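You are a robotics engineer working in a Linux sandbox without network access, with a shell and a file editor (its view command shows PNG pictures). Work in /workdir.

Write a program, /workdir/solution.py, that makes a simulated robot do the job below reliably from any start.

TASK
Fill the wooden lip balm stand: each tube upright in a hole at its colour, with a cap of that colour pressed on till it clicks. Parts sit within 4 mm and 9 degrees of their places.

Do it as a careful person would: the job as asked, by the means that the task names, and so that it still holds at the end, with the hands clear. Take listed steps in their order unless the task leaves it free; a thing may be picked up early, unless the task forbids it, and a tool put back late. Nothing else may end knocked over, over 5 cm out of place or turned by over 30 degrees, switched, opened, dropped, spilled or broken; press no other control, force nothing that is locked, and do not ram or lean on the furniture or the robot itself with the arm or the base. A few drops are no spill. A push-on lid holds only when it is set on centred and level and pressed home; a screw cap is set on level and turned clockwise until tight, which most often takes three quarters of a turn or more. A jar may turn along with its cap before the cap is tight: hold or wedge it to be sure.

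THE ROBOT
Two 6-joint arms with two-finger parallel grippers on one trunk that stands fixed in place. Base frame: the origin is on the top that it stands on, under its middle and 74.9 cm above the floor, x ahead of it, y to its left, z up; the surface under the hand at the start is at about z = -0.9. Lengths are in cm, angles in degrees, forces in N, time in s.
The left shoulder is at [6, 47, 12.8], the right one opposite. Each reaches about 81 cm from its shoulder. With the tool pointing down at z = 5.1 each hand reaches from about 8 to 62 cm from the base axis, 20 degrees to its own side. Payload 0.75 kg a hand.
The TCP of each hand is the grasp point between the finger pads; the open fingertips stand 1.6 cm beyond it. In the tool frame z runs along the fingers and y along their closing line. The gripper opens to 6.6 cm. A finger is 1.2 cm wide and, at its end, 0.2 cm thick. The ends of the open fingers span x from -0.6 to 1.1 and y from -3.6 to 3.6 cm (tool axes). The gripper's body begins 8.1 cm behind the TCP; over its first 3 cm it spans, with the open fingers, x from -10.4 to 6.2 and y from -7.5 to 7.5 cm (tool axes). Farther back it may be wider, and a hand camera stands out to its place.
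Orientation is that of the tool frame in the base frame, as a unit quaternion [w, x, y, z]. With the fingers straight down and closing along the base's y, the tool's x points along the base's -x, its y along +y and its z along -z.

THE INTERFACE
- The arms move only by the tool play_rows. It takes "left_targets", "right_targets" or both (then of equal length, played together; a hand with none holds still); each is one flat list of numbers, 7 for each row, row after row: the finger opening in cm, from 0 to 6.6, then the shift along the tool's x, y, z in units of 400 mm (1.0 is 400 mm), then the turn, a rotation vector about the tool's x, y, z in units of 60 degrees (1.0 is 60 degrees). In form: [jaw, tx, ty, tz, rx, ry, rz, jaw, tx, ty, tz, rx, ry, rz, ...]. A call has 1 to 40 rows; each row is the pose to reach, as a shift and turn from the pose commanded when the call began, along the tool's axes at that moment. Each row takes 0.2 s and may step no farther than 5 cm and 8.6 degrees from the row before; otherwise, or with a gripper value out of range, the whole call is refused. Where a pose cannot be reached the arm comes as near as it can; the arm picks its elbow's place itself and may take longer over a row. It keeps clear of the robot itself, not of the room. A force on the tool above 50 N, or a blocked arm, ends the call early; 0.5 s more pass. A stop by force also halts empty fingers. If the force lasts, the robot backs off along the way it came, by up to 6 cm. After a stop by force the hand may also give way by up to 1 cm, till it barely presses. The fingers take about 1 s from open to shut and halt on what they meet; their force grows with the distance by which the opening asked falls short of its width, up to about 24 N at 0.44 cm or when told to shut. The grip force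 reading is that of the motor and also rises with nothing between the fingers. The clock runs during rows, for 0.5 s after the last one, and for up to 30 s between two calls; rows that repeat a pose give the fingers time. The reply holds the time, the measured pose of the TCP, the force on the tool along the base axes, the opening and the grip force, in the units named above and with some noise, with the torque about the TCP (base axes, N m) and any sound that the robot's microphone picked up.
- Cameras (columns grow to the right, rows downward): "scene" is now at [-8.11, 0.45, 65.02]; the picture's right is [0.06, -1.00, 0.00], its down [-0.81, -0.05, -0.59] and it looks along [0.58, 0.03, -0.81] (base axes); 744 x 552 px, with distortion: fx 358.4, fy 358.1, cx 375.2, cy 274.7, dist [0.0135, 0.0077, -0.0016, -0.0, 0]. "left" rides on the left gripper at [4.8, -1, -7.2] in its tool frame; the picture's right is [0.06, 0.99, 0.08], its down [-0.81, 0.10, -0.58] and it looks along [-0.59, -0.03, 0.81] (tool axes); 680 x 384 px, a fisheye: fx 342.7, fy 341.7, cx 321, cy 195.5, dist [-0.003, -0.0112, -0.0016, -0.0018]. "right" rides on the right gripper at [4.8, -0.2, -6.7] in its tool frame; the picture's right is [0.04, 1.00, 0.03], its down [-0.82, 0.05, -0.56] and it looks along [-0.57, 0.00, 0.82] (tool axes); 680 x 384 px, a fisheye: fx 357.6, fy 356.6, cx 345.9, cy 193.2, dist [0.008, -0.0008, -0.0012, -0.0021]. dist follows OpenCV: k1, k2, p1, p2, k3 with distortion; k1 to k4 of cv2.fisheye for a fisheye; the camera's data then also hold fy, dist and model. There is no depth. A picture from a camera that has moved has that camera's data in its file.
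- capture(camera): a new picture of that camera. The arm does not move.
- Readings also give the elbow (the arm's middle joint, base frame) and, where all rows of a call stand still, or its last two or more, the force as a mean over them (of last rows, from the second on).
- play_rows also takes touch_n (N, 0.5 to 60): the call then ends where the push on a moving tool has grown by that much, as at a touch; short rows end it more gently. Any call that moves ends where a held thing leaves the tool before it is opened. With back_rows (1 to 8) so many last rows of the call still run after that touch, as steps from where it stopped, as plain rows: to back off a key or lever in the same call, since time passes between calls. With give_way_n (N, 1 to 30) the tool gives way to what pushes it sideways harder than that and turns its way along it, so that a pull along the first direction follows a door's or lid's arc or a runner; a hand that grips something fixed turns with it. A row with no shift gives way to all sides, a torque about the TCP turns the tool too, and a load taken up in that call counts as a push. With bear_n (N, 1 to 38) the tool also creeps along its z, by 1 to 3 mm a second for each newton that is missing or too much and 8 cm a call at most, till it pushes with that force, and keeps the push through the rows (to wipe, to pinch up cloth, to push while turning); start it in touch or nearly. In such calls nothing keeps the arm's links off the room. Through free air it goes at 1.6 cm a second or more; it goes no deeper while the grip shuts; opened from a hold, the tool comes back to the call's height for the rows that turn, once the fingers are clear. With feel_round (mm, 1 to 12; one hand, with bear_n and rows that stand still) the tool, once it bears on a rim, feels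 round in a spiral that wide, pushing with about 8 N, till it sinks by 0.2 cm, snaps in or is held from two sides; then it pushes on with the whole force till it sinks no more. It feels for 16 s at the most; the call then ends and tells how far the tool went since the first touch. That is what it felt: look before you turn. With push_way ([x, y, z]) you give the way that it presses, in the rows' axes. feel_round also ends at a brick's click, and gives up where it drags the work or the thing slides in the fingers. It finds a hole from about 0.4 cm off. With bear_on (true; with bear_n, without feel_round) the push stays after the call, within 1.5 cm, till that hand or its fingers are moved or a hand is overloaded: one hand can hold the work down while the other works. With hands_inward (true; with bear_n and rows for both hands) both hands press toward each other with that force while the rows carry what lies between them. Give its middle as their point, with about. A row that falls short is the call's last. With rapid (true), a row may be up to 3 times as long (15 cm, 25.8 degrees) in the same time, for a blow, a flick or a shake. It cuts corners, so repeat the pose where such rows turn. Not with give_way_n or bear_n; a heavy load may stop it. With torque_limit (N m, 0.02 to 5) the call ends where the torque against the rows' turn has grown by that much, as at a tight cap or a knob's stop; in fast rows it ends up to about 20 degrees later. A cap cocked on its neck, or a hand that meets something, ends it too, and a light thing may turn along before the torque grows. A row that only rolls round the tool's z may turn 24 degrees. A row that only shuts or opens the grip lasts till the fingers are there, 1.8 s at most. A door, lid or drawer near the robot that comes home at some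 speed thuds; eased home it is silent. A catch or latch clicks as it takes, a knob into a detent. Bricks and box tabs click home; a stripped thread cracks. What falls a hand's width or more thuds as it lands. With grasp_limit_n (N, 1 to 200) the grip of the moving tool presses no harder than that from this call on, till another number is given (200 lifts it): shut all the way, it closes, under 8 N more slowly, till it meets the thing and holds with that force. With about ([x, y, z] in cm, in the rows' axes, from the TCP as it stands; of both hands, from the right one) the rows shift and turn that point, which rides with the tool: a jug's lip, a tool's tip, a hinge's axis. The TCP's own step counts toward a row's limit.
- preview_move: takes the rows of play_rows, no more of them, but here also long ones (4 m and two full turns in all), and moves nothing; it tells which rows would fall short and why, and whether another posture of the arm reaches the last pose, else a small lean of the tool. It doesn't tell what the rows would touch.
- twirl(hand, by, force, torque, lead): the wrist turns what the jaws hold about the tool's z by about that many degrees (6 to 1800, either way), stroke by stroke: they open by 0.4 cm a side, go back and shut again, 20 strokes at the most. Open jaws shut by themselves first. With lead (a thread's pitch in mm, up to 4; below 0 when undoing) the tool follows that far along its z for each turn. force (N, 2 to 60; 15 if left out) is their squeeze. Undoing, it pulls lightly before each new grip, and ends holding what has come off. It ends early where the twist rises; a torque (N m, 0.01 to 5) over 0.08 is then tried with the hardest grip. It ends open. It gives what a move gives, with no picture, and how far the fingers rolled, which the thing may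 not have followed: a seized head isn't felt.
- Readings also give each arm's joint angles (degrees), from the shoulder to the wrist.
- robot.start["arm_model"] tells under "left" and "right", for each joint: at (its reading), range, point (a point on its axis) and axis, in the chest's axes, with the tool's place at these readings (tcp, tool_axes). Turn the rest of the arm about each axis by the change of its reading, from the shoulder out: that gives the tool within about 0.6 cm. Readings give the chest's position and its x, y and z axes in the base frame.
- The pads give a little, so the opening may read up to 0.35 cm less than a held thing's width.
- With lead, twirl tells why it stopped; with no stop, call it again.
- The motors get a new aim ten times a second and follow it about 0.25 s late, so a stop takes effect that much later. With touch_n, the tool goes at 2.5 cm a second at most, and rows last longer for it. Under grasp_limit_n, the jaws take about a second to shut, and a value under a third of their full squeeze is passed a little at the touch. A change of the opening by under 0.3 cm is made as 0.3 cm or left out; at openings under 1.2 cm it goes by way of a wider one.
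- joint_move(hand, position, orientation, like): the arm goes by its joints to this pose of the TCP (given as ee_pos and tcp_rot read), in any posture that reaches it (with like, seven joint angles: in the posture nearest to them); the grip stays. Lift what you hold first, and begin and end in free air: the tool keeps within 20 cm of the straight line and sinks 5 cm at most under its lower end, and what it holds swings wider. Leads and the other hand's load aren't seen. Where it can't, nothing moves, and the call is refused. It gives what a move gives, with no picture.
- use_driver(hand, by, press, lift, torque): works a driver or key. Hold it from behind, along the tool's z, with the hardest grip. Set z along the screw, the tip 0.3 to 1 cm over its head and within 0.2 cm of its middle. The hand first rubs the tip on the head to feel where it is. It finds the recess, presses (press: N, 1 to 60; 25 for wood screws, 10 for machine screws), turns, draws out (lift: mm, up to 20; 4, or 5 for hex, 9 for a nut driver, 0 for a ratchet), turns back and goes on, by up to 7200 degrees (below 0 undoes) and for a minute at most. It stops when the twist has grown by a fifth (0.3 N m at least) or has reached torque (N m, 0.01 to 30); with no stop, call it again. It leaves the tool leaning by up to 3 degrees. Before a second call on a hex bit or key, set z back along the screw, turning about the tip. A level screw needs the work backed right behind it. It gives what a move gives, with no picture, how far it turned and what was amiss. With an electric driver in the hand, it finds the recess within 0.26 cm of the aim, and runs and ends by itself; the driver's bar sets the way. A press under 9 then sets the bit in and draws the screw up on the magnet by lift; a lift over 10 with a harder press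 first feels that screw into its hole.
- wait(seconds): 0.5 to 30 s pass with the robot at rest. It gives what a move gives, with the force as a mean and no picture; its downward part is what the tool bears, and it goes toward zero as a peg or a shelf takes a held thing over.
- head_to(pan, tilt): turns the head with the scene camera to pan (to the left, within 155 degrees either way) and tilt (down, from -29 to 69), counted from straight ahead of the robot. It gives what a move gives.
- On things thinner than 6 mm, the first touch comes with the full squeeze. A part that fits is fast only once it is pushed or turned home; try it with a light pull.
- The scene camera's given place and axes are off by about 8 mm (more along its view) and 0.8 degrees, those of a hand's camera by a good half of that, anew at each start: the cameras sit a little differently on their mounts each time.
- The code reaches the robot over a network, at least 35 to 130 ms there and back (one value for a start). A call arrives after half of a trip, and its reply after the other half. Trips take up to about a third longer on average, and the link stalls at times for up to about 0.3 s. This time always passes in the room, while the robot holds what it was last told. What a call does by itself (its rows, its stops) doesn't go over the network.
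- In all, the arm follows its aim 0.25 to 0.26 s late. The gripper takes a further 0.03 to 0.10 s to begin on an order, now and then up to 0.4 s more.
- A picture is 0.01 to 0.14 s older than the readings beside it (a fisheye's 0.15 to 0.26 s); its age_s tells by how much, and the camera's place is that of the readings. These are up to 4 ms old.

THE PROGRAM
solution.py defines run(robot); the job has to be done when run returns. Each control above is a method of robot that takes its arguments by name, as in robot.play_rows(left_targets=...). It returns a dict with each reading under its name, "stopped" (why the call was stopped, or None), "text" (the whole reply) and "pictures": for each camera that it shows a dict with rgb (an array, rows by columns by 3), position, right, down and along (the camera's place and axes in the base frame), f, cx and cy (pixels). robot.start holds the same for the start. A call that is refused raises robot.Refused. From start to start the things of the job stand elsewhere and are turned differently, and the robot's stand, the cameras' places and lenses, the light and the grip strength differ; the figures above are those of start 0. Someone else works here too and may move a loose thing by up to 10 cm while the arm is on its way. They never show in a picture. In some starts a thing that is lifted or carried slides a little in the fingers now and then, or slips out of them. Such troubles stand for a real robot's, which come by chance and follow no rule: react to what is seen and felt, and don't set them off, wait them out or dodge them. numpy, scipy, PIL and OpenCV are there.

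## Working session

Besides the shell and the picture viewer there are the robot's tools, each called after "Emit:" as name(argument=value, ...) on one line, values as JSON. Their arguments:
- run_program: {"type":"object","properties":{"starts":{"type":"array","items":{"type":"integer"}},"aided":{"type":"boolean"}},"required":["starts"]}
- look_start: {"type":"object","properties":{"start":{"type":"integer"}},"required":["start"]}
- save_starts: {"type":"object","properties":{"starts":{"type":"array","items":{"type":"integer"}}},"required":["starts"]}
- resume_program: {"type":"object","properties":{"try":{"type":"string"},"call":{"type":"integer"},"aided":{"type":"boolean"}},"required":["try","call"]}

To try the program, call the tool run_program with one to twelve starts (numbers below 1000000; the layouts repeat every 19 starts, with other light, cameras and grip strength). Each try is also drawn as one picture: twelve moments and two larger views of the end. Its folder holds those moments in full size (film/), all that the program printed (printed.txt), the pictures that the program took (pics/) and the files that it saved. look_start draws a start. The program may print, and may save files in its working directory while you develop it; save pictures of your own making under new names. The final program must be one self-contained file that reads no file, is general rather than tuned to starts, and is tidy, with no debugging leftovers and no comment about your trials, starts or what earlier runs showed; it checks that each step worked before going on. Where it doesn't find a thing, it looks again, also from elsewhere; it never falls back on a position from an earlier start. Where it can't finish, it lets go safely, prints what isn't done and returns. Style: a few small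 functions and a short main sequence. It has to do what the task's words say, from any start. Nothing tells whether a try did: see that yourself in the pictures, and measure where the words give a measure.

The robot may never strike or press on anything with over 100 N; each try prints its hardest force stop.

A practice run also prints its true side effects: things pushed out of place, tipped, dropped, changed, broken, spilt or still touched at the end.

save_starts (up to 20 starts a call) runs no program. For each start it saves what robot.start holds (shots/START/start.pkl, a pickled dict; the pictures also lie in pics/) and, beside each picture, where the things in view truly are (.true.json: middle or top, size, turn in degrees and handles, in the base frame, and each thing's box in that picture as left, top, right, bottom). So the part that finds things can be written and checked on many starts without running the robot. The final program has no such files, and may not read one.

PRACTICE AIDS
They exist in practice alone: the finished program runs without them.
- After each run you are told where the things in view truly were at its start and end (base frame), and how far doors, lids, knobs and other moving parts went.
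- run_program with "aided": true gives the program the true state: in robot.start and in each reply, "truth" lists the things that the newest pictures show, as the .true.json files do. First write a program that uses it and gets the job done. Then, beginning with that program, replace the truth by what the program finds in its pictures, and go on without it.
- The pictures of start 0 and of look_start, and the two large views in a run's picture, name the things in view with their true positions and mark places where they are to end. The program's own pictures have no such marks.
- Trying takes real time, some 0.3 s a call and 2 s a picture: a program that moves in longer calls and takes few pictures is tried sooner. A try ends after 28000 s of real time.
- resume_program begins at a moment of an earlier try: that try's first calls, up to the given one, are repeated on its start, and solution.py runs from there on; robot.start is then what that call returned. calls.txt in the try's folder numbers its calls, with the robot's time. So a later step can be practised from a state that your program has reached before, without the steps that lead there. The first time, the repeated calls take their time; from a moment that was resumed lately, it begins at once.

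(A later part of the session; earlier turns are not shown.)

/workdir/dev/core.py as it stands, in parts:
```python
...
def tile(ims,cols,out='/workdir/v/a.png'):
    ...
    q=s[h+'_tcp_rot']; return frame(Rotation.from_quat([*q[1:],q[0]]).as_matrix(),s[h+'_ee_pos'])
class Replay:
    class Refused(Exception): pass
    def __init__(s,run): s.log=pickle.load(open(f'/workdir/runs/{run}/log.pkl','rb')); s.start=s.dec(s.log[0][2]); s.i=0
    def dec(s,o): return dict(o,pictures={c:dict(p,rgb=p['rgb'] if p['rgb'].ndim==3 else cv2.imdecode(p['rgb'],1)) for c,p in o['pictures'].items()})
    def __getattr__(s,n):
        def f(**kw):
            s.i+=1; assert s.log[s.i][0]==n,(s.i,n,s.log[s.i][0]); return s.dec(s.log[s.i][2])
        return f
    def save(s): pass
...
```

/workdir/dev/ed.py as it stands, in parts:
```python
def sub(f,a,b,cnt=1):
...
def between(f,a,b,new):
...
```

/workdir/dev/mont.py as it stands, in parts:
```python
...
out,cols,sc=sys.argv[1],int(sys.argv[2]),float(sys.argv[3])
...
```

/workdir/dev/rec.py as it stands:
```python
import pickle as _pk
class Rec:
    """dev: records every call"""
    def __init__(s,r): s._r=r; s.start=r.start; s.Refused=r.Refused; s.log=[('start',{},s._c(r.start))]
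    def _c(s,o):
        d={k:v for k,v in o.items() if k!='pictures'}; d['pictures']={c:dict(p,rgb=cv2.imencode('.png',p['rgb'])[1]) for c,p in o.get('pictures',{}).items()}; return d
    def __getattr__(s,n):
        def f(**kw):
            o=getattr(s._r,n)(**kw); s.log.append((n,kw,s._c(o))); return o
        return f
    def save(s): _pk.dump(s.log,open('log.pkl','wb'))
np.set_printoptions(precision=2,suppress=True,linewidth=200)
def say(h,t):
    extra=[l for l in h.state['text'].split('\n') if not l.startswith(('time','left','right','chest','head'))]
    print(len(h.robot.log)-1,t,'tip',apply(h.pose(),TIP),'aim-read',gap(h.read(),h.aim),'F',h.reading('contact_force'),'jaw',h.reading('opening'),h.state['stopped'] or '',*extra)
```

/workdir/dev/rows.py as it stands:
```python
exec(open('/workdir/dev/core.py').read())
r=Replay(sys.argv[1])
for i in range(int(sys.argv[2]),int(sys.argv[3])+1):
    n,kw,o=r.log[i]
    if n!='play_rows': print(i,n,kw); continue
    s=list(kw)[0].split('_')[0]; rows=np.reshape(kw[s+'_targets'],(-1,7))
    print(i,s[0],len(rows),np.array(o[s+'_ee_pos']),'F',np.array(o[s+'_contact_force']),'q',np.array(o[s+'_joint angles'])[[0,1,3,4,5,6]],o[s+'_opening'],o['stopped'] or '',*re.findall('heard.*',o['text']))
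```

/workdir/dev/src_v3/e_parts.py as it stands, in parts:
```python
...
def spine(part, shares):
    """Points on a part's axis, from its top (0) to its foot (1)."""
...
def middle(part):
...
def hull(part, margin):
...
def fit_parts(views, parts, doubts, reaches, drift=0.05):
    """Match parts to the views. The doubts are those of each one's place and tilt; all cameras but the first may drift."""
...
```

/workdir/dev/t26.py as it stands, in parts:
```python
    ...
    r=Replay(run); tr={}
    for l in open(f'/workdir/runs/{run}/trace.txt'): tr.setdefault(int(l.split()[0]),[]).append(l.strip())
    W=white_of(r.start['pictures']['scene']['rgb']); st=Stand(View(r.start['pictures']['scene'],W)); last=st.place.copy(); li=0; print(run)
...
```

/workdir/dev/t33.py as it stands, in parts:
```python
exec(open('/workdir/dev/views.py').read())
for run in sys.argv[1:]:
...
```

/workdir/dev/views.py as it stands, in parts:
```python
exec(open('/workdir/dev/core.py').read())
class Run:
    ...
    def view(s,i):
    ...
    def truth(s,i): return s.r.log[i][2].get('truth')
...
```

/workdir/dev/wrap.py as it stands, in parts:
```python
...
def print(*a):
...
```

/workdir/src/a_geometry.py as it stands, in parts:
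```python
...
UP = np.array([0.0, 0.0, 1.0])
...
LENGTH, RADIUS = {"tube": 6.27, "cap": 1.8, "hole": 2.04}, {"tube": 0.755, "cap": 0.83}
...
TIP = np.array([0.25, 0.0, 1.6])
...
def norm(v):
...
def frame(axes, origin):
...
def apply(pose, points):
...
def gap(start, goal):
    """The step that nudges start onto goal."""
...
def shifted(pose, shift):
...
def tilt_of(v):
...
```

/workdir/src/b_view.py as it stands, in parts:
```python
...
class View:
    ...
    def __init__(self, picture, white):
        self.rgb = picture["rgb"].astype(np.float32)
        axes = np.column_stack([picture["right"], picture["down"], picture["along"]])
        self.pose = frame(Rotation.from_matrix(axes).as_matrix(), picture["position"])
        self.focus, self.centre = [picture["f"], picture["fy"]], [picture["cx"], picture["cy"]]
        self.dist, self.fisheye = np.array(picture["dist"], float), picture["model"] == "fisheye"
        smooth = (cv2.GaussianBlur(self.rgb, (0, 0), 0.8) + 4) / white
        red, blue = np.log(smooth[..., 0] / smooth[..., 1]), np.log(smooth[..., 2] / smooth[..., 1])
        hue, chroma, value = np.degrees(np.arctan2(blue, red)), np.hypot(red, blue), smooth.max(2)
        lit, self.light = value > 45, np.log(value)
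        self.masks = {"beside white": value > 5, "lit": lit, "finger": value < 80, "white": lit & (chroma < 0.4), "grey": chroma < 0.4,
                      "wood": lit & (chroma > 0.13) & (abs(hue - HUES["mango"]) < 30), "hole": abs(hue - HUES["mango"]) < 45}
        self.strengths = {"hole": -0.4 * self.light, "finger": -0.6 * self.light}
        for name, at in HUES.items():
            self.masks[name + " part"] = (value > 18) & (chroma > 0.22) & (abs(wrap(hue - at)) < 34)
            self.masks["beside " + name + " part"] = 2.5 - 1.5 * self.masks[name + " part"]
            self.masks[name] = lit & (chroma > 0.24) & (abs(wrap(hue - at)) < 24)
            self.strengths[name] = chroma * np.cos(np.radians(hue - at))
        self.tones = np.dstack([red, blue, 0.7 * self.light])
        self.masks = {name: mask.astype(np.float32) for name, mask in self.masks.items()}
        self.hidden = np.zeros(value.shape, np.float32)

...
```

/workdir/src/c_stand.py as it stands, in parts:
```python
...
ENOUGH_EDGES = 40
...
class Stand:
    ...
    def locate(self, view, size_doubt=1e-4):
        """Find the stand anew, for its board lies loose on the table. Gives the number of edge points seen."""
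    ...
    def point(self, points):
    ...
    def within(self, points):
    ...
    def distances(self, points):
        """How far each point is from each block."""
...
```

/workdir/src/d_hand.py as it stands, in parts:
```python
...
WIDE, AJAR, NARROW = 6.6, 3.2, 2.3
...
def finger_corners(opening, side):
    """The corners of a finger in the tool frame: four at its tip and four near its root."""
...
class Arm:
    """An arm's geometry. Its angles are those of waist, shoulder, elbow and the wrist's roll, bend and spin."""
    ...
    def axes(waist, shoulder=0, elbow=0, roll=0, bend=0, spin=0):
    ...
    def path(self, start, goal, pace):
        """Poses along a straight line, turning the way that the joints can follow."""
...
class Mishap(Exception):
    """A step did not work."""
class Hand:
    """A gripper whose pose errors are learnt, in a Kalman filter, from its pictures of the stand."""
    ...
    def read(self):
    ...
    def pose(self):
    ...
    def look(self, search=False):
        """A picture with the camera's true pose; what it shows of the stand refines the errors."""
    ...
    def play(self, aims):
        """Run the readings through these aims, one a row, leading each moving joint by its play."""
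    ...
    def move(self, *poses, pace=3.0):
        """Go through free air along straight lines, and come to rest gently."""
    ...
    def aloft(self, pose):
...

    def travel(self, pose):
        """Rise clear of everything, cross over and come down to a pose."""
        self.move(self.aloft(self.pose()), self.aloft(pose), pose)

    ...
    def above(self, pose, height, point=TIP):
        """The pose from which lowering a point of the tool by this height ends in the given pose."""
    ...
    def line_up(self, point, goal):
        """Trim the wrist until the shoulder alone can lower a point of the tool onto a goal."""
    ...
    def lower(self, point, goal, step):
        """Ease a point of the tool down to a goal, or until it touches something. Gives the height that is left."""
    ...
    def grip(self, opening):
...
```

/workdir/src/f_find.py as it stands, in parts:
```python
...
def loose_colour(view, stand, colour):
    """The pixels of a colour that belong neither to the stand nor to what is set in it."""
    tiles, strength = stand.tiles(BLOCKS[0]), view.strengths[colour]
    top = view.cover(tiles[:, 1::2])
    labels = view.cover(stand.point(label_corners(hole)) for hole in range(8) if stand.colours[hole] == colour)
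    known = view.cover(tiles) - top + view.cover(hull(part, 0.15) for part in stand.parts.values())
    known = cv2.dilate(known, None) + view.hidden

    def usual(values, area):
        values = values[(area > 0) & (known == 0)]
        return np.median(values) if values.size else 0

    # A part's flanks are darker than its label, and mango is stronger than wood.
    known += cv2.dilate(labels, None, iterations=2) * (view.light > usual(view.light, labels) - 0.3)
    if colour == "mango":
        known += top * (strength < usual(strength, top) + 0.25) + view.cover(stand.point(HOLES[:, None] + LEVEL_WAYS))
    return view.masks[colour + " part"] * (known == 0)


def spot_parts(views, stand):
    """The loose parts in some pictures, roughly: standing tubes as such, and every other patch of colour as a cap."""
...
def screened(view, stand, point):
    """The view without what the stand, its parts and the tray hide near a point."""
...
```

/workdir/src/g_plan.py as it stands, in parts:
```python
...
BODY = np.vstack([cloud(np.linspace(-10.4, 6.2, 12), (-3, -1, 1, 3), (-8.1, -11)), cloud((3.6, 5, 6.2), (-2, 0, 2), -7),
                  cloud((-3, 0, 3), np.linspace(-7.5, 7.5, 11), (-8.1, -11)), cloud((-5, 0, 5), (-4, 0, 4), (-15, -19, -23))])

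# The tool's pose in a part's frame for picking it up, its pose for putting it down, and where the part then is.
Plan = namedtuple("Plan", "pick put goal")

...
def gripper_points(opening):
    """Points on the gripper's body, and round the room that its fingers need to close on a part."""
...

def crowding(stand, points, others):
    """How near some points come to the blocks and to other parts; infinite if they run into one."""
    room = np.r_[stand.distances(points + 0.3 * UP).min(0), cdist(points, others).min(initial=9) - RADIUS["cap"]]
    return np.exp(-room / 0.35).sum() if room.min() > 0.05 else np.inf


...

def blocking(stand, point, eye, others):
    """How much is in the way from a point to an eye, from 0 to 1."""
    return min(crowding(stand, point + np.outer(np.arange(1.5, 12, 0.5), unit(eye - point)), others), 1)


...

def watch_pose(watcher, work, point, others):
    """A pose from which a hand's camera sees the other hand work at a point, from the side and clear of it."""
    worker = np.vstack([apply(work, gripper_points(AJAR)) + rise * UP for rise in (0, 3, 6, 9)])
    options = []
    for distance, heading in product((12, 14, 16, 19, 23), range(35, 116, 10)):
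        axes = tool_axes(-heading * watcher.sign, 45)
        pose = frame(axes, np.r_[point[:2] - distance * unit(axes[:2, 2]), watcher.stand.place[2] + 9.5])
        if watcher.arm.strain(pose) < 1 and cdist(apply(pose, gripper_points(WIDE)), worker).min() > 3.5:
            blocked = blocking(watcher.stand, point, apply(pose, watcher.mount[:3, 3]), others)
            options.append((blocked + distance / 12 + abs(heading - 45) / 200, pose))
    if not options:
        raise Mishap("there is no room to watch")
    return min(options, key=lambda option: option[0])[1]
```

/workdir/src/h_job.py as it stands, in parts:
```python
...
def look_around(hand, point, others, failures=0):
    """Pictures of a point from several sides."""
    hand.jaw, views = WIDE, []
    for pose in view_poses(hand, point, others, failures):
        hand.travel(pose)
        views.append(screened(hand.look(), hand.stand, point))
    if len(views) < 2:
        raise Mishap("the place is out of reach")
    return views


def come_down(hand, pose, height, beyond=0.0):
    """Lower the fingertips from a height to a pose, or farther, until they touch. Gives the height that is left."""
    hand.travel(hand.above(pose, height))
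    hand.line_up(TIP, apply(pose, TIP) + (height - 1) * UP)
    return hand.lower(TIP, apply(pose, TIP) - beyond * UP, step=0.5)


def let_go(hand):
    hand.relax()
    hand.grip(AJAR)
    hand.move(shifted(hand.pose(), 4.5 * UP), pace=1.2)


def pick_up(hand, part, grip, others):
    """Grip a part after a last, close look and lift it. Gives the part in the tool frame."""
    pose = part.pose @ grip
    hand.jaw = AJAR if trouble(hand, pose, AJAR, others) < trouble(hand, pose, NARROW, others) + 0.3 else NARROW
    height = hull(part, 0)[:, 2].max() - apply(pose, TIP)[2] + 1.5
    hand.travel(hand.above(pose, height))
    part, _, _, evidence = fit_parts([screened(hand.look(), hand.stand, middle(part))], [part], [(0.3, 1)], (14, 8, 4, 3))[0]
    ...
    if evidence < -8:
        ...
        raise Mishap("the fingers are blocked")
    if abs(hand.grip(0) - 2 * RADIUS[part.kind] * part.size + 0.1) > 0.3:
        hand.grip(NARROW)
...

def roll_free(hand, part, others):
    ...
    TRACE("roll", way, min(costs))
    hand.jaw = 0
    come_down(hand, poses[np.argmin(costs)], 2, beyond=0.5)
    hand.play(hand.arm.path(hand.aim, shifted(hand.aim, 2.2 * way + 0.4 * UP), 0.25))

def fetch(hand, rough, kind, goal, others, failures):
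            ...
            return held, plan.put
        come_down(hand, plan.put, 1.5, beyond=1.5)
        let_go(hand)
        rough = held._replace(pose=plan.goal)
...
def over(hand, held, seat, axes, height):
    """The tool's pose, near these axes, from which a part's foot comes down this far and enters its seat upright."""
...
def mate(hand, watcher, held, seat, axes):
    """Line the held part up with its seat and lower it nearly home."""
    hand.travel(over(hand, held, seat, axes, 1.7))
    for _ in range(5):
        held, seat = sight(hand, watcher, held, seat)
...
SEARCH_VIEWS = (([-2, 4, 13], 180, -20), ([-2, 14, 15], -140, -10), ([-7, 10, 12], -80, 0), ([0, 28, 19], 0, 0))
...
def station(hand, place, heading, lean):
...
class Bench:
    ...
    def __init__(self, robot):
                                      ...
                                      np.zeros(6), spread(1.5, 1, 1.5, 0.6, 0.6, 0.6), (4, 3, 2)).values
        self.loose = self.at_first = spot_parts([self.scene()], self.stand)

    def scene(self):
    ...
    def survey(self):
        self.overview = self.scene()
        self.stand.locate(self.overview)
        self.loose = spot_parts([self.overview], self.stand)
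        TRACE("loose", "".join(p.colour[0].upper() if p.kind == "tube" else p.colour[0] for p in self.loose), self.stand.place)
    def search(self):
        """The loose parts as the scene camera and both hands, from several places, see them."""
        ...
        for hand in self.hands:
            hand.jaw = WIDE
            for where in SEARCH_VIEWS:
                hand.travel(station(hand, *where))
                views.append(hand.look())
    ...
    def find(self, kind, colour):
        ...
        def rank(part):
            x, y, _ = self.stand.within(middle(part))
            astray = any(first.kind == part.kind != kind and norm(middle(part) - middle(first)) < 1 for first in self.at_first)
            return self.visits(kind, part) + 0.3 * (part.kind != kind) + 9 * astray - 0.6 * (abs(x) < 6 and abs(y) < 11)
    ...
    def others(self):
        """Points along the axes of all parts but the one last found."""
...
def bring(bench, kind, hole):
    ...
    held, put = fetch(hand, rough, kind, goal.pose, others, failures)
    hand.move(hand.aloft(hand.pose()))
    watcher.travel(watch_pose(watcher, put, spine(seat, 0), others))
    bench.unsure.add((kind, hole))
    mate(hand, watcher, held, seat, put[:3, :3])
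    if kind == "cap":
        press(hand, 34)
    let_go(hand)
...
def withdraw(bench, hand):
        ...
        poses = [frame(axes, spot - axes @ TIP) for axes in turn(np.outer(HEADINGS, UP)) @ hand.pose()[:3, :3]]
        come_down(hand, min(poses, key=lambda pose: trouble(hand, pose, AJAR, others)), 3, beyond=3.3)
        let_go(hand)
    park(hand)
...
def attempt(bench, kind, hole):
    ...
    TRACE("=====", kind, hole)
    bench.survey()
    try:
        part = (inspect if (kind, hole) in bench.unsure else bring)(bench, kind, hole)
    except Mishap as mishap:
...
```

View /workdir/v/a.png

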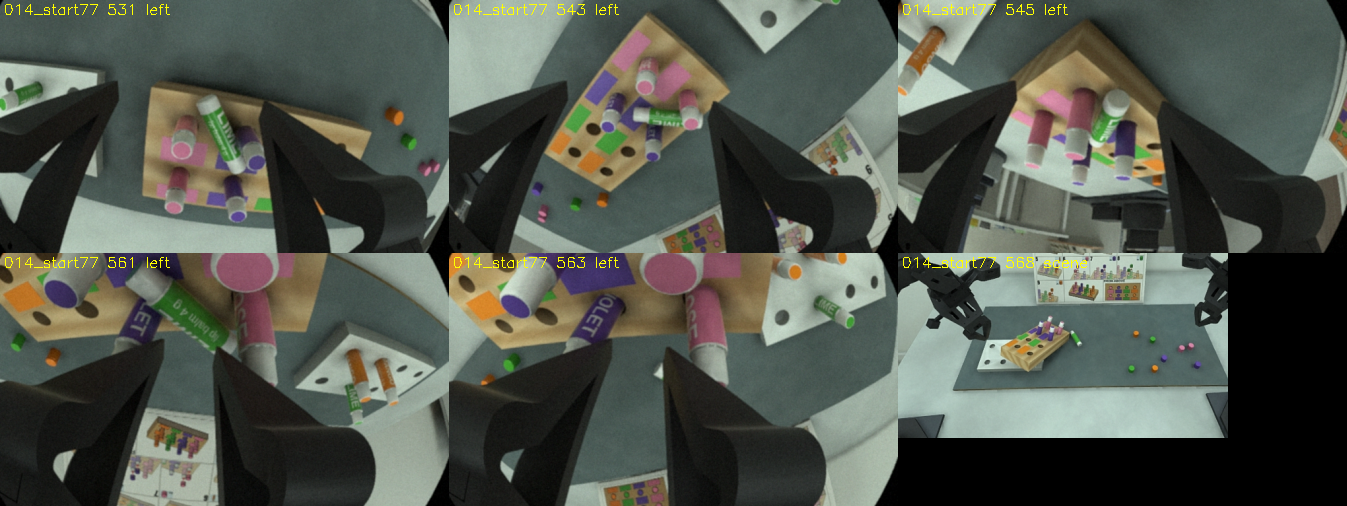

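```bash
cd /workdir && free -g | head -2; cat runs/014_start57/printed.txt | head -20; ls runs/014_start57/pics | tail -6; ls runs/014_start57/pics | wc -l; for s in 57 64 76; do tail -n 22 runs/014_start$s/calls.txt | awk '{printf "%s ", substr($4,1,1)}'; echo; ls -l --time-style=full-iso runs/014_start$s/printed.txt runs/014_start$s/pics | tail -2; done; ls -l --time-style=full-iso runs/014_*/log.pkl; dmesg 2>/dev/null | tail -5
```

```text
               total        used        free      shared  buff/cache   available
Mem:               3           0           3           0           0           3
tube 8: that is no tube
tube 8: that is no tube
tube 8: that is no tube
tube 8: the part is gone
tube 8: that is no tube
835_right.json
835_right.png
837_right.json
837_right.png
839_right.json
839_right.png
406
c p p c p c p c p c p c p p c p c p c p c p 
-rw-r--r-- 1 agent agent    272 1970-01-01 00:00:00.000000000 +0000 839_right.json
-rw-r--r-- 1 agent agent 386395 1970-01-01 00:00:00.000000000 +0000 839_right.png
c p p c p c p c p c p c p p c p c p c p c p 
-rw-r--r-- 1 agent agent    272 1970-01-01 00:00:00.000000000 +0000 683_right.json
-rw-r--r-- 1 agent agent 331750 1970-01-01 00:00:00.000000000 +0000 683_right.png
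c p p c p c p c p c p c p p c p c p c p c p 
-rw-r--r-- 1 agent agent    275 1970-01-01 00:00:00.000000000 +0000 965_right.json
-rw-r--r-- 1 agent agent 308361 1970-01-01 00:00:00.000000000 +0000 965_right.png
-rw-r--r-- 1 agent agent 109339234 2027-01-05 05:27:15.501323745 +0000 runs/014_start58/log.pkl
-rw-r--r-- 1 agent agent 215502982 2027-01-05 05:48:04.393376421 +0000 runs/014_start59/log.pkl
-rw-r--r-- 1 agent agent 130031814 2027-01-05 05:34:38.021342410 +0000 runs/014_start60/log.pkl
-rw-r--r-- 1 agent agent 159060771 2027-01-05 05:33:51.461340446 +0000 runs/014_start61/log.pkl
-rw-r--r-- 1 agent agent 147752763 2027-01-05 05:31:42.689335014 +0000 runs/014_start62/log.pkl
-rw-r--r-- 1 agent agent 108714026 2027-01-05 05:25:59.949320558 +0000 runs/014_start63/log.pkl
-rw-r--r-- 1 agent agent 383062587 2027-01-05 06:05:32.253420618 +0000 runs/014_start77/log.pkl
-rw-r--r-- 1 agent agent  95626397 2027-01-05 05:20:44.501307253 +0000 runs/014_start78/log.pkl
-rw-r--r-- 1 agent agent 137272588 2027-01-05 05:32:52.233337948 +0000 runs/014_start79/log.pkl
```

```bash
cd /workdir
cat > dev/t35.py <<'E'
exec(open('/workdir/dev/views.py').read())
import os
for dd in sorted(glob.glob(f'/workdir/runs/{sys.argv[1]}_start*/views.pkl')):
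    run=dd.split('/')[-2]; R=Run(run); L=[l.split() for l in open(f'/workdir/runs/{run}/trace.txt')]; out={'tube':[],'cap':[]}
    sc=[d for d in R.V if d['side']=='scene']; R.view(sc[1]['i']); st=R.st
    for l in L:
        if l[1]=='=====': kind=l[2]
        if l[1]=='event' or 'held' in l:
            i=int(l[0])+(l[1]=='event'); a=[d for d in sc if d['i']<i][-1]; b=([d for d in sc if d['i']>i]+[sc[-1]])[0]
            A,B=[[t for t in R.truth(d['i']) if t['name'].endswith(kind)] for d in (a,b)]
            new=[t for t in B if min(norm(np.subtract(t['centre'],u['centre'])) for u in A)>.5]; n,kw,o=R.r.log[i]; s=list(kw)[0].split('_')[0]; p=np.array(o[s+'_ee_pos'])
            f=lambda x:str(st.within(x).round().astype(int).tolist()).replace(' ','')
            out[kind].append(f"{l[2] if l[1]=='event' else 'N'}:{f(p)}>"+(f"{f(new[0]['centre'])}" if new else 'same' if len(B)==len(A) else 'LOST'))
    for k in out: print(run[4:],k[0],*out[k])
E
python3 dev/t35.py 014 | sort -k2,2r -s; python3 dev/mont.py v/a.png 3 1.2 $(for s in 57 59 62; do echo $(ls -v runs/014_start$s/pics/*scene.png | tail -1)@180,120,560,360; done)
```

```text
start58 t 4:[-3,34,12]>same 0:[-2,23,11]>[1,28,-1] 11:[2,-6,7]>[9,-7,-3]
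start59 t 3:[0,11,13]>[0,19,-1] 17:[10,16,13]>[9,19,-2] 6:[3,31,13]>[35,42,-3] 10:[4,-4,8]>[5,-1,1] 5:[-2,6,13]>[-1,13,-1] 2:[-1,11,13]>[1,11,-3]
start60 t 4:[-2,10,12]>[-3,15,-1] 4:[-5,15,12]>[-3,12,-1] 6:[-4,17,12]>[-4,16,1] 9:[2,-2,7]>[1,1,1] 7:[1,2,12]>[-2,13,-1]
start61 t 3:[-4,7,12]>[-4,13,-3] 7:[-7,12,12]>same 5:[2,27,12]>[-1,28,-1] N:[-4,33,11]>same 4:[-4,33,11]>[-9,32,-2]
start62 t 7:[2,8,7]>[22,4,-2] 5:[2,28,12]>same 9:[-3,2,11]>[0,14,-2] 5:[2,18,12]>[0,14,-2]
start58 c 7:[2,-7,12]>[-2,-20,-3] 2:[-3,-22,12]>same 9:[2,-2,8]>[3,-2,4]
start59 c 2:[-1,-20,12]>[-2,-29,-2] 6:[-1,-7,12]>[-2,-17,-2] 12:[0,-4,8]>[24,16,-3] 4:[7,-22,13]>same 1:[6,-22,11]>same
start60 c N:[-1,-14,11]>[1,-19,-2] 4:[-2,-2,11]>[-5,-13,-2] 9:[2,2,10]>[-1,-2,1] 7:[1,-32,12]>same 1:[1,-24,12]>[5,-33,-2] 0:[6,-16,12]>same 3:[4,-19,12]>[0,-25,-2]
start61 c 4:[4,-15,12]>[5,-16,-3] 3:[-5,-16,12]>[-5,-24,-3] 10:[-2,-8,12]>[0,-11,-3] 1:[1,-7,11]>same
start62 c 2:[-5,-29,12]>sameTraceback (most recent call last):
  File "/workdir/dev/t35.py", line 11, in <module>
    new=[t for t in B if min(norm(np.subtract(t['centre'],u['centre'])) for u in A)>.5]; n,kw,o=R.r.log[i]; s=list(kw)[0].split('_')[0]; p=np.array(o[s+'_ee_pos'])
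                         ~~~^^^^^^^^^^^^^^^^^^^^^^^^^^^^^^^^^^^^^^^^^^^^^^^^^^^^^^^
ValueError: min() iterable argument is empty
```

View /workdir/v/a.png

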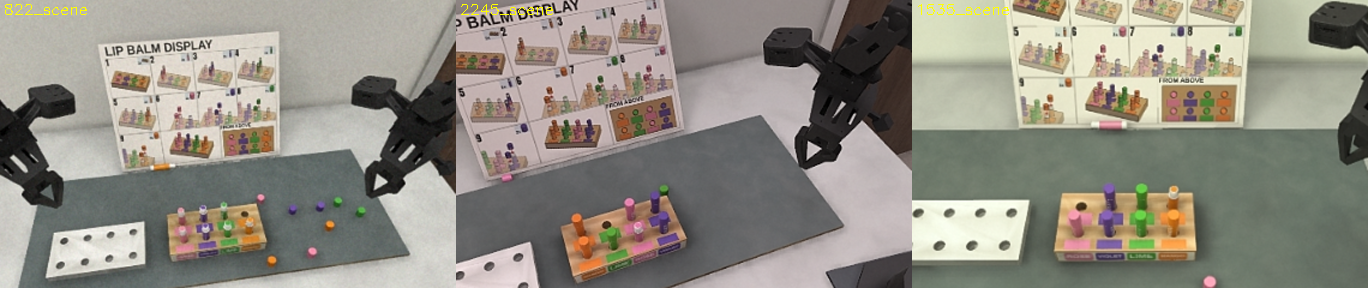

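```bash
cd /workdir && f(){ grep -B$3 -m$4 "$2" runs/014_start$1/trace.txt | grep -v "=====\|loose" | cut -c1-${5:-125}; echo; }; f 58 blocked 4 2; grep "roll\|recognise tube violet" runs/014_start58/trace.txt | cut -c1-70 | tail -8; f 61 "is gone" 1 7; f 63 "falls short" 5 1; f 79 "seat cannot" 4 4 170; f 79 "has moved" 3 1; for s in 59 60 61 62 63 78 79; do grep -A1 -B1 " roll" runs/014_start$s/trace.txt | cut -c1-62 | sed "s/^/$s /"; done
```

```text
251 found cap [ 0.25 27.75 -0.8 ] [9.3, 9.3, 0.3]
257 recognise tube violet [ 0.32 27.91 -0.69] 90 0.82
257 plan 90 to 0 [2.3  2.3  4.23] lean 45 [-27.  51.  69. -27.  99. -12.] [-51.  41.  80. -53.  33.  78.]
259 close 3.2 [ 0.02 -0.03 -0.16  0.06  0.9  -0.1 ] 105
267 !! tube 4: the fingers are blocked
--
270 found cap [ 0.25 27.5  -0.8 ] [9.3, 9.3, 1.3]
276 recognise tube violet [ 0.32 27.93 -0.73] 91 0.86
276 plan 91 to 0 [2.3  2.3  4.23] lean 45 [-27.  51.  68. -27. 100. -12.] [-51.  41.  80. -53.  33.  78.]
278 close 3.2 [ 0.01 -0.07 -0.14  0.03  0.52 -0.03] 98
287 !! tube 4: the fingers are blocked

314 recognise tube violet [ 0.32 27.87 -0.76] 90 0.84
653 recognise tube violet [ 0.13 28.15 -0.74] 91 0.89
693 recognise tube violet [ 0.11 28.1  -0.69] 90 0.87
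728 recognise tube violet [ 0.14 28.09 -0.72] 90 0.86
767 recognise tube violet [ 0.17 28.12 -0.7 ] 90 0.88
803 recognise tube violet [ 0.14 28.08 -0.7 ] 91 0.82
933 roll [0. 1. 0.] -0.5128726143699264
951 roll [0.26 0.97 0.  ] -0.9138309644005019
397 found cap [-4.75  3.25  0.83] [0.0, 9.3, 9.3, 9.3, 0.0, 9.3, 9.3, 9.3, -0.3]
403 !! tube 5: the part is gone
--
502 found cap [-4.5   3.25  0.83] [9.3, 9.3, 9.3, 9.3, 9.3, 9.3, 0.7]
508 !! tube 6: the part is gone
--
529 found cap [-4.75  3.    0.83] [9.3, 9.3, 9.3, 9.3, 9.3, 9.3, 1.7]
535 !! tube 6: the part is gone
--
556 found cap [-4.75  3.    0.83] [9.3, 9.3, 9.3, 9.3, 9.3, 9.3, 2.7]
562 !! tube 6: the part is gone
--
583 found cap [-4.75  3.25  0.83] [9.3, 9.3, 9.3, 9.3, 9.3, 9.3, 3.7]
589 !! tube 6: the part is gone
--
610 found cap [-4.75  3.    0.83] [9.3, 9.3, 9.3, 9.3, 9.3, 9.3, 4.7]
616 !! tube 6: the part is gone
--
868 found cap [-4.75  3.25  0.83] [9.3, 9.3, 9.3, 9.3, 9.3, 9.3, 5.7]
874 !! tube 6: the part is gone

844 gripped 1.63 [ 0.2  -0.1   1.42] [-0.7  -0.01  0.71]
846 !! cap 2: stopped in row 5 (right hand): the held thing left the tool; the commanded pose is now the measured one
867 found cap [-21.    -7.75  -3.29] [0.0]
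872 !! cap 2: the arm falls short

764 plan 1 to 0 [-2.24  2.29  4.76] lean 25 [  42.   12.  125.   38.   40. -101.] [66. 42. 65. -4. 48.  8.]
767 close 3.2 [-0.04  0.03 -0.04 -0.1   0.27 -0.  ] 50
779 gripped 1.59 [ 0.43 -0.18  1.37] [-0.42  0.   -0.91]
785 sight [ 0.12 -0.44  1.14] [-0.04  0.01  0.01] [-0.74 -0.69] [0.62 0.  ] [0.77 0.48] 0.84 0.82
785 !! cap 3: the cap or its seat cannot be made out
--
924 plan 0 to 0 [2.37 2.26 4.75] lean 25 [ 48.  15. 121.  36.  42. -99.] [62. 46. 58. -1. 51.  2.]
926 close 3.2 [-0.03  0.03 -0.04  0.1  -0.07  0.  ] 50
935 gripped 1.59 [ 0.29 -0.33  1.3 ] [-0.42  0.01 -0.91]
941 sight [0.02 0.   1.45] [-0.03 -0.02 -0.04] [-0.55 -1.1 ] [0.56 0.  ] [0.75 0.38] 0.85 0.87
941 !! cap 4: the cap or its seat cannot be made out
--
1111 plan 0 to 0 [-2.24 -2.31  4.74] lean 20 [ 48.  13. 122. -29.  42.  93.] [64. 37. 72. -2. 51.  5.]
1113 close 3.2 [ 0.08 -0.08 -0.06  0.05 -0.06 -0.  ] 50
1125 gripped 1.6 [0.44 0.14 1.43] [-0.35 -0.02 -0.94]
1131 sight [-0.14 -0.1   1.32] [-0.12 -0.   -0.03] [ 0.04 -1.  ] [0.54 0.  ] [0.76 0.49] 0.79 0.83
1131 !! cap 5: the cap or its seat cannot be made out
--
1169 plan 0 to 0 [-2.24 -2.31  4.74] lean 20 [ 63.  23. 107. -27.  43.  83.] [64. 37. 72. -2. 51.  5.]
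1171 close 3.2 [ 0.12  0.01 -0.02  0.17 -0.12  0.  ] 50
1191 gripped 1.59 [ 0.44 -0.03  1.4 ] [-0.34  0.   -0.94]
1197 sight [-0.04 -0.37  1.62] [-0.04 -0.04 -0.01] [-1.53 -1.03] [0.6 0. ] [0.8  0.41] 0.83 0.82
1197 !! cap 5: the cap or its seat cannot be made out

223 recognise tube violet [-3.38 32.18  0.28] 0 0.73
223 plan 0 to 0 [2.3  2.3  4.23] lean 15 [-15.   1. 126. -19.  51.  91.] [-53.  36.  77.  -7.  53.  25.]
225 close 3.2 [ 0.03 -0.13 -0.1   0.28 -0.06  0.  ] -9
225 !! tube 4: the part has moved

61 1629 recognise cap lime [  1.29 -10.89  -2.37] 1 0.96
61 1629 roll [ 0. -1.  0.] -0.3718229433067185
61 1652 recognise cap lime [  1.32 -10.89  -2.37] 2 0.93
62 555 recognise tube mango [ 0.18 14.48 -2.55] 90 0.95
62 555 roll [ 0. -1.  0.] -0.4034444865350585
62 576 recognise tube mango [ 0.25 13.86 -2.54] 90 0.96
62 576 roll [ 0. -1.  0.] -0.8575681640741409
62 591 recognise tube mango [ 0.3  12.92 -2.57] 90 0.97
62 --
62 614 recognise tube mango [ 0.62 14.39 -2.53] 90 0.94
62 614 roll [ 0. -1.  0.] -0.49862957367389565
62 632 recognise tube mango [ 0.69 13.71 -2.54] 91 0.97
62 632 roll [ 0. -1.  0.] -0.8984187456930711
62 647 recognise tube mango [ 0.74 12.76 -2.54] 90 0.98
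62 647 roll [-1. -0.  0.] -0.9557617495356886
62 664 recognise tube mango [ 0.46 12.52 -2.55] 90 0.94
```

```bash
cd /workdir; python3 dev/rows.py 014_start58 264 267 | cut -c1-120; python3 dev/rows.py 014_start63 868 873 | cut -c1-120; sed -n '/^874/,$p' runs/014_start61/trace.txt | grep -v "=====\|loose" | grep -m3 -B1 recognise | cut -c1-120; cat > /tmp/q.py <<'E'
exec(open('/workdir/dev/views.py').read())
def im(R,i,p=None):
    v=R.view(i)
    if p is not None: screened(v,R.st,R.st.point(p))
    a=v.rgb.copy(); a[...,2]+=70*(v.hidden>0); a=a.clip(0,255).astype(np.uint8)[...,::-1].copy()
    if a.shape[0]>400: a=a[140:524,:680].copy()
    cv2.putText(a,f'{R.name} {i}',(3,14),0,.5,(0,255,255)); return a
R=Run('014_start79'); I=[im(R,785,[-2.3,2.3,5.2]),im(R,225,[-3.4,32.2,.3])]
R=Run('014_start58'); I+=[im(R,259,[.3,27.9,-.7])]
R=Run('014_start61'); i=[d['i'] for d in R.V if d['side']=='scene' and d['i']<529][-1]; I+=[im(R,i)]; print([R.st.within(t['centre']) for t in R.truth(i) if 'rose' in t['name']])
tile(I,2)
E
python3 /tmp/q.py
```

```text
264 l 1 [36.51 23.15  4.54] F [-2.   1.5  0. ] q [ 27.3  39.8  77.3  21.9 103.9  12.5] 3.17 
265 l 1 [36.38 23.19  3.91] F [-2.6  1.3  0.1] q [ 27.2  40.7  77.3  22.  103.8  12.4] 3.17 
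266 l 1 [36.4  23.16  3.34] F [-1.9  0.5  0.5] q [ 27.2  41.4  77.3  22.  103.3  12.4] 3.17 
267 l 1 [36.39 23.09  3.04] F [-2.6  1.8  4.6] q [ 27.2  41.9  77.2  22.2 103.1  12.4] 3.15 
868 r 29 [ 10.12 -13.9    6.56] F [-0.5 -1.2 -0.3] q [ 80.1   4.4 117.4   5.4  59.5 -83.4] 6.59 
869 capture {'camera': 'right'}
870 r 33 [  1.52 -15.45   6.8 ] F [ 0.6  0.  -0.2] q [ 95.3   1.1 121.1   5.3  58.2  52.3] 6.59 
871 capture {'camera': 'right'}
872 r 26 [ 0.35 -8.4  16.02] F [ 1.9 -6.   0.7] q [100.3  15.3  83.8  -3.8  93.4 136.9] 6.59 
873 l 7 [21.11 24.41 24.23] F [ 0.9 -0.5  0.1] q [ 54.3 -22.9 110.8   2.7  82.4  10.3] 6.56 
976 found cap [  0.25 -34.94  -2.36] [9.3, 9.3, 9.3, 9.3, 9.3, 9.3, 9.7]
982 recognise cap rose [  0.12 -34.85  -2.47] 0 0.95
--
1003 found cap [ -4.75 -29.5   -2.37] [10.3, 9.3, 9.3, 10.3, 9.3, 9.3, 9.7]
1009 recognise cap rose [ -4.95 -29.43  -2.36] 0 0.95
--
1030 found cap [-3.25 22.5  -0.82] [10.3, 10.3, 9.3, 10.3, 10.3, 9.3, 9.7]
1036 recognise tube rose [-3.23 22.6   0.33] 0 0.76
[array([-3.2 , -2.07,  0.89]), array([-4.05, 22.84,  0.1 ])]
```

View /workdir/v/a.png

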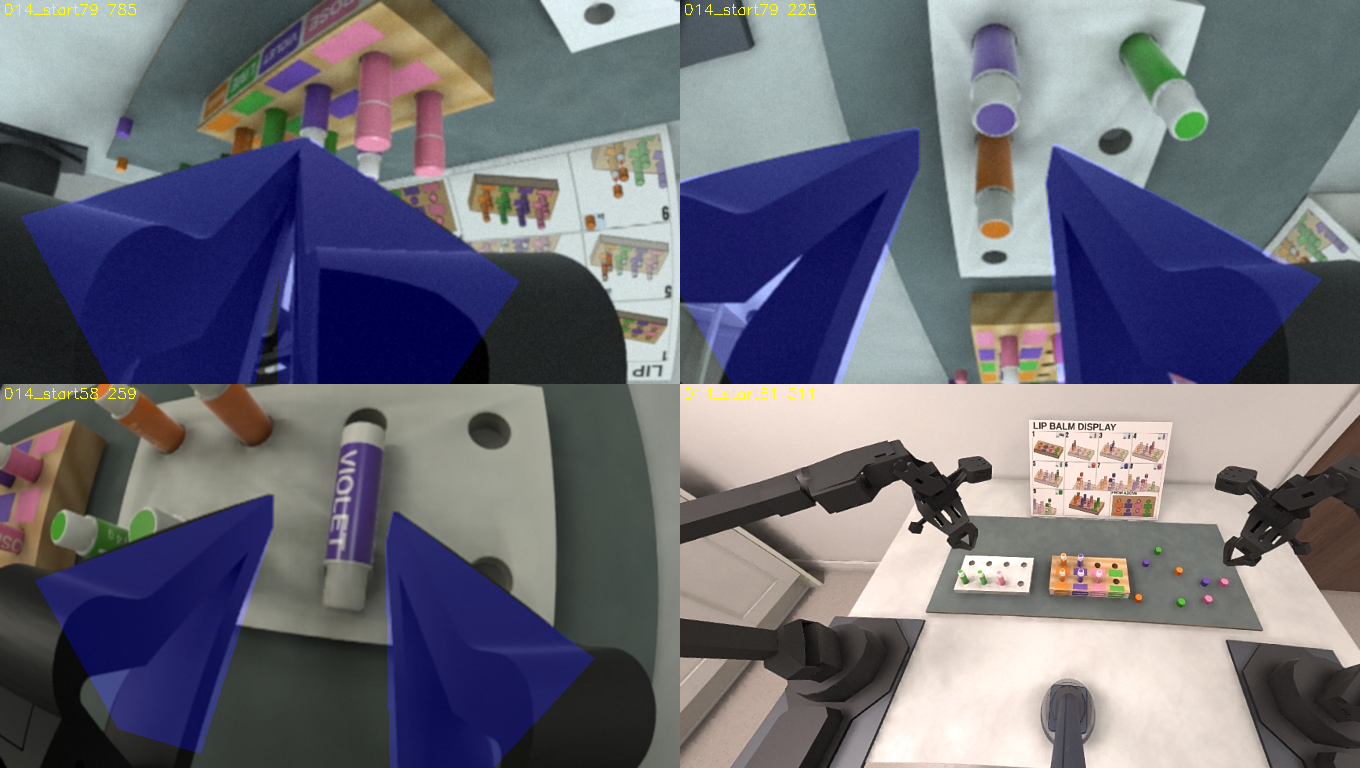

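```bash
cd /workdir && cat > /tmp/p4.py <<'E'
exec(open('/workdir/dev/ed.py').read())
f='src/b_view.py'
sub(f,'self.rgb = picture["rgb"].astype(np.float32)','self.rgb = picture["rgb"]')
sub(f,'cv2.GaussianBlur(self.rgb, (0, 0), 0.8)','cv2.GaussianBlur(self.rgb.astype(np.float32), (0, 0), 0.8)')
sub(f,'= 2.5 - 1.5 * self.masks[name + " part"]','= np.float16(2.5 - 1.5 * self.masks[name + " part"])')
sub(f,'        self.masks = {name: mask.astype(np.float32) for name, mask in self.masks.items()}\n','')
f='src/f_find.py'
sub(f,'''    return view.masks[colour + " part"] * (known == 0)
''','''    mask = np.float32(view.masks[colour + " part"] & (known == 0))
    return np.where(top > 0, cv2.morphologyEx(mask, cv2.MORPH_OPEN, None), mask)
''')
f='src/d_hand.py'
sub(f,'''    def travel(self, pose):
        """Rise clear of everything, cross over and come down to a pose."""
''','''    def travel(self, pose, opening=None):
        """Rise clear of everything, only then set the fingers, cross over and come down to a pose."""
        if opening not in (None, self.jaw):
            self.move(self.aloft(self.pose()))
            self.grip(opening)
''')
f='src/g_plan.py'
between(f,'def crowding(','def blocking(','''def clearances(stand, points, others):
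    """How near some points come to each block and to the other parts."""
    return np.r_[stand.distances(points + 0.3 * UP).min(0), cdist(points, others).min(initial=9) - RADIUS["cap"]]


def crowding(stand, points, others):
    room = clearances(stand, points, others)
    return np.exp(-room / 0.35).sum() if room.min() > 0.05 else np.inf


def trouble(hand, pose, opening, others):
    """How strained and how cramped the hand is in a pose; infinite if it cannot be there."""
    strain = max(hand.arm.strain(pose), hand.arm.strain(hand.aloft(pose)))
    if strain > 1 or pose[0, 3] < TRUNK_ROOM:
        return np.inf
    return strain + crowding(hand.stand, apply(pose, gripper_points(opening)), others)


''')
sub(f,'\n# The tool\'s pose in a part','TRUNK_ROOM = 8\n\n# The tool\'s pose in a part')
sub(f,'def watch_pose(','''def detours(stand, start, end):
    """Evenly spaced points along each of the ways between two places, straight or round the tray and the stand."""
    (_, first, _), (_, last, _) = stand.within([start, end])
    for out, back in product((-7.5, 6.5), repeat=2):
        corners = stand.point([[out, first, 0], [out, 12.3, 0], [back, 12.3, 0], [back, last, 0]])
        for used in product((False, True), repeat=4):
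            way = np.vstack([start, corners[list(used)], end]) * [1, 1, 0]
            run = np.r_[0, norm(np.diff(way, axis=0)).cumsum()]
            yield np.column_stack([np.interp(np.linspace(0, run[-1], int(run[-1] / 1.8) + 2), run, axis) for axis in way.T])


def carrying_poses(hand, held, goal, others):
    """A way for a held part that keeps it low and, as far as the arm's reach allows, away from the standing tubes."""
    stand, point = hand.stand, middle(held)
    start, end, angles = apply(hand.pose(), point), apply(goal, point), [hand.arm.angles(pose) for pose in (hand.pose(), goal)]
    tall = others[(others[:, 2] > stand.place[2] + 2) & (norm((others - end)[:, :2]) > 1.5)] * [1, 1, 0]
    body = np.vstack([gripper_points(NARROW), hull(held, 0)])
    for way in sorted(detours(stand, start, end), key=lambda way: len(way) + 10 * (cdist(way, tall) < 3.4).any(1).sum()):
        turns = [Arm.axes(*share) for share in np.linspace(*angles, len(way))]
        for height in np.arange(max(start[2], end[2]), stand.place[2] + 10, 0.5):
            poses = [frame(axes, place + height * UP - axes @ point) for axes, place in zip(turns, way)]
            if max(map(hand.arm.strain, poses)) > 2:
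                break
            if all(clearances(stand, apply(pose, body), others).min() > 1.6 for pose in poses):
                return poses + [goal]
    return [hand.aloft(hand.pose()), hand.aloft(goal), goal]


def watch_pose(''')
f='src/h_job.py'
sub(f,'''    hand.jaw, views = WIDE, []
''','''    views = []
''')
sub(f,'''        hand.travel(pose)
        views''','''        hand.travel(pose, WIDE)
        views''')
between(f,'def come_down(','def let_go(','''def come_down(hand, pose, beyond):
    """Lower the fingertips to a pose and beyond it, until they touch. Gives the height that is left."""
    goal = apply(pose, TIP)
    hand.line_up(TIP, np.r_[goal[:2], apply(hand.pose(), TIP)[2] - 1.3])
    return hand.lower(TIP, goal - beyond * UP, step=0.55)


''')
between(f,'    hand.jaw = AJAR if','    if abs(hand.grip(0)','''    opening = AJAR if trouble(hand, pose, AJAR, others) < trouble(hand, pose, NARROW, others) + 0.3 else NARROW
    hand.travel(hand.above(pose, hull(part, 0)[:, 2].max() - apply(pose, TIP)[2] + 1.5), opening)
    part, _, share, evidence = fit_parts([screened(hand.look(), hand.stand, middle(part))], [part], [(0.3, 1)], (14, 8, 4, 3))[0]
    TRACE("close", hand.jaw, gap(pose, part.pose @ grip), evidence, round(share, 2))
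    if share < 0.33 and evidence < -8:
        raise Mishap("the part has moved")
    if come_down(hand, part.pose @ grip, beyond=0) > 0.6:
        raise Mishap("the fingers are blocked")
    TRACE("down", apply(hand.pose(), TIP) - apply(part.pose @ grip, TIP))
''')
sub(f,'''    hand.jaw = 0
    come_down(hand, poses[np.argmin(costs)], 2, beyond=0.5)
    hand.play(hand.arm.path(hand.aim, shifted(hand.aim, 2.2 * way + 0.4 * UP), 0.25))''','''    pose = poses[np.argmin(costs)]
    hand.travel(hand.above(pose, 2), opening=0)
    come_down(hand, pose, beyond=0.5)
    hand.play(hand.arm.path(hand.aim, shifted(hand.aim, 2.2 * way + 0.25 * UP), 0.25))''')
sub(f,'''        come_down(hand, plan.put, 1.5, beyond=1.5)
''','''        carry(hand, held, hand.above(plan.put, 1.5), others)
        come_down(hand, plan.put, beyond=1.5)
''')
sub(f,'def let_go(','''def carry(hand, held, pose, others):
    hand.move(*carrying_poses(hand, held, pose, others), pace=2)


def let_go(''')
sub(f,'''    hand.travel(over(hand, held, seat, axes, 1.7))
''','')
sub(f,'''    hand.jaw = 0
    if come_down(hand, min(poses, key=lambda pose: trouble(hand, shifted(pose, UP), 0, others) + pose[2, 2]), 1.5, beyond=0.8) < 0.2:''','''    pose = min(poses, key=lambda pose: trouble(hand, shifted(pose, UP), 0, others) + pose[2, 2])
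    hand.travel(hand.above(pose, 1.5), opening=0)
    if come_down(hand, pose, beyond=0.8) < 0.2:''')
sub(f,'''            hand.jaw = WIDE
            for where in SEARCH_VIEWS:
                hand.travel(station(hand, *where))''','''            for where in SEARCH_VIEWS:
                hand.travel(station(hand, *where), WIDE)''')
sub(f,'''    hand.move(hand.aloft(hand.pose()))
    watcher.travel(watch_pose(watcher, put, spine(seat, 0), others))
    bench.unsure.add((kind, hole))
''','''    bench.unsure.add((kind, hole))
    carry(hand, held, over(hand, held, seat, put[:3, :3], 1.7), others)
    watcher.travel(watch_pose(watcher, put, spine(seat, 0), others), WIDE)
''')
sub(f,'''        come_down(hand, min(poses, key=lambda pose: trouble(hand, pose, AJAR, others)), 3, beyond=3.3)
''','''        pose = min(poses, key=lambda pose: trouble(hand, pose, AJAR, others))
        hand.travel(hand.above(pose, 3))
        come_down(hand, pose, beyond=3.3)
''')
sub(f,'''        self.loose = self.at_first = spot_parts([self.scene()], self.stand)
''','''        self.survey()
        self.caps = [middle(part) for part in self.loose if part.kind == "cap" and self.stand.distances(middle(part))[1] > 5]
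''')
sub(f,'''        self.stand.locate(self.overview)
''','''        if self.stand.locate(self.overview) < ENOUGH_EDGES:
            raise Mishap("the stand is not in sight")
''')
sub(f,'''astray = any(first.kind == part.kind != kind and norm(middle(part) - middle(first)) < 1 for first in self.at_first)''','''astray = kind == "tube" and any(norm(middle(part) - cap) < 1 for cap in self.caps)''')
sub(f,'''    bench.survey()
    try:
''','''    try:
        bench.survey()
''')
# recorder streams to disk
open('dev/rec.py','w').write('''import pickle as _pk
class _Log:
    def __init__(s): s.f=open('log.pks','wb'); s.n=0
    def __len__(s): return s.n
    def append(s,x): _pk.dump(x,s.f); s.f.flush(); s.n+=1
class Rec:
    """dev: records every call"""
    def __init__(s,r): s._r=r; s.start=r.start; s.Refused=r.Refused; s.log=_Log(); s.log.append(('start',{},s._c(r.start)))
    def _c(s,o):
        d={k:v for k,v in o.items() if k!='pictures'}; d['pictures']={c:dict(p,rgb=cv2.imencode('.png',p['rgb'])[1]) for c,p in o.get('pictures',{}).items()}; return d
    def __getattr__(s,n):
        def f(**kw):
            o=getattr(s._r,n)(**kw); s.log.append((n,kw,s._c(o))); return o
        return f
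    def save(s): pass
np.set_printoptions(precision=2,suppress=True,linewidth=200)
''')
sub('dev/core.py',"s.log=pickle.load(open(f'/workdir/runs/{run}/log.pkl','rb'));","s.log=loadlog(run);")
sub('dev/core.py',"class Replay:",'''def loadlog(run):
    import os
    if os.path.exists(f'/workdir/runs/{run}/log.pkl'): return pickle.load(open(f'/workdir/runs/{run}/log.pkl','rb'))
    f=open(f'/workdir/runs/{run}/log.pks','rb'); L=[]
    while f.peek(1): L.append(pickle.load(f))
    return L
class Replay:''')
E
python3 /tmp/p4.py; cat > /tmp/q.py <<'E'
exec(open('/workdir/dev/views.py').read())
R=Run('014_start58'); v=R.view(259); st=R.st; h=Hand(R.r,'left',st); h.errors=R.at[259]['errors']; print('edges',[R.at[i]['edges'] for i in (253,255,257,259)])
h.state=R.r.log[267][2]; T=h.pose(); print('tip',st.within(apply(T,TIP)),'fingers',st.distances(apply(T,finger_corners(3.2,1))).min(0),'body',st.distances(apply(T,BODY)).min(0), tilt_of(-T[:3,2]))
R=Run('014_start61'); S=[]
def TRACE(*a): S.append(a)
spot_parts([R.view(R.V[9]['i'])],R.st); print(R.V[9]['side'],[(a[1].kind[0],a[1].colour[0],round(float(a[2]),2)) for a in S])
E
python3 /tmp/q.py
```

```text
edges [np.int64(0), np.int64(65), np.int64(0), np.int64(51)]
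tip [ 1.15 27.74 -0.69] fingers [18.99  0.14  1.69  2.59 19.11] body [13.94  6.66  0.75  1.65  8.13] 48.2021587491732
scene [('t', 'r', 0.27), ('c', 'r', 0.54), ('c', 'r', 0.54), ('c', 'r', 0.37), ('t', 'v', 0.51), ('t', 'v', 0.46), ('c', 'v', 0.54), ('c', 'v', 0.53), ('t', 'l', 0.66), ('t', 'l', 0.64), ('c', 'l', 0.58), ('c', 'l', 0.58), ('t', 'm', 0.63), ('t', 'm', 0.6), ('c', 'm', 0.56), ('c', 'm', 0.54)]
```

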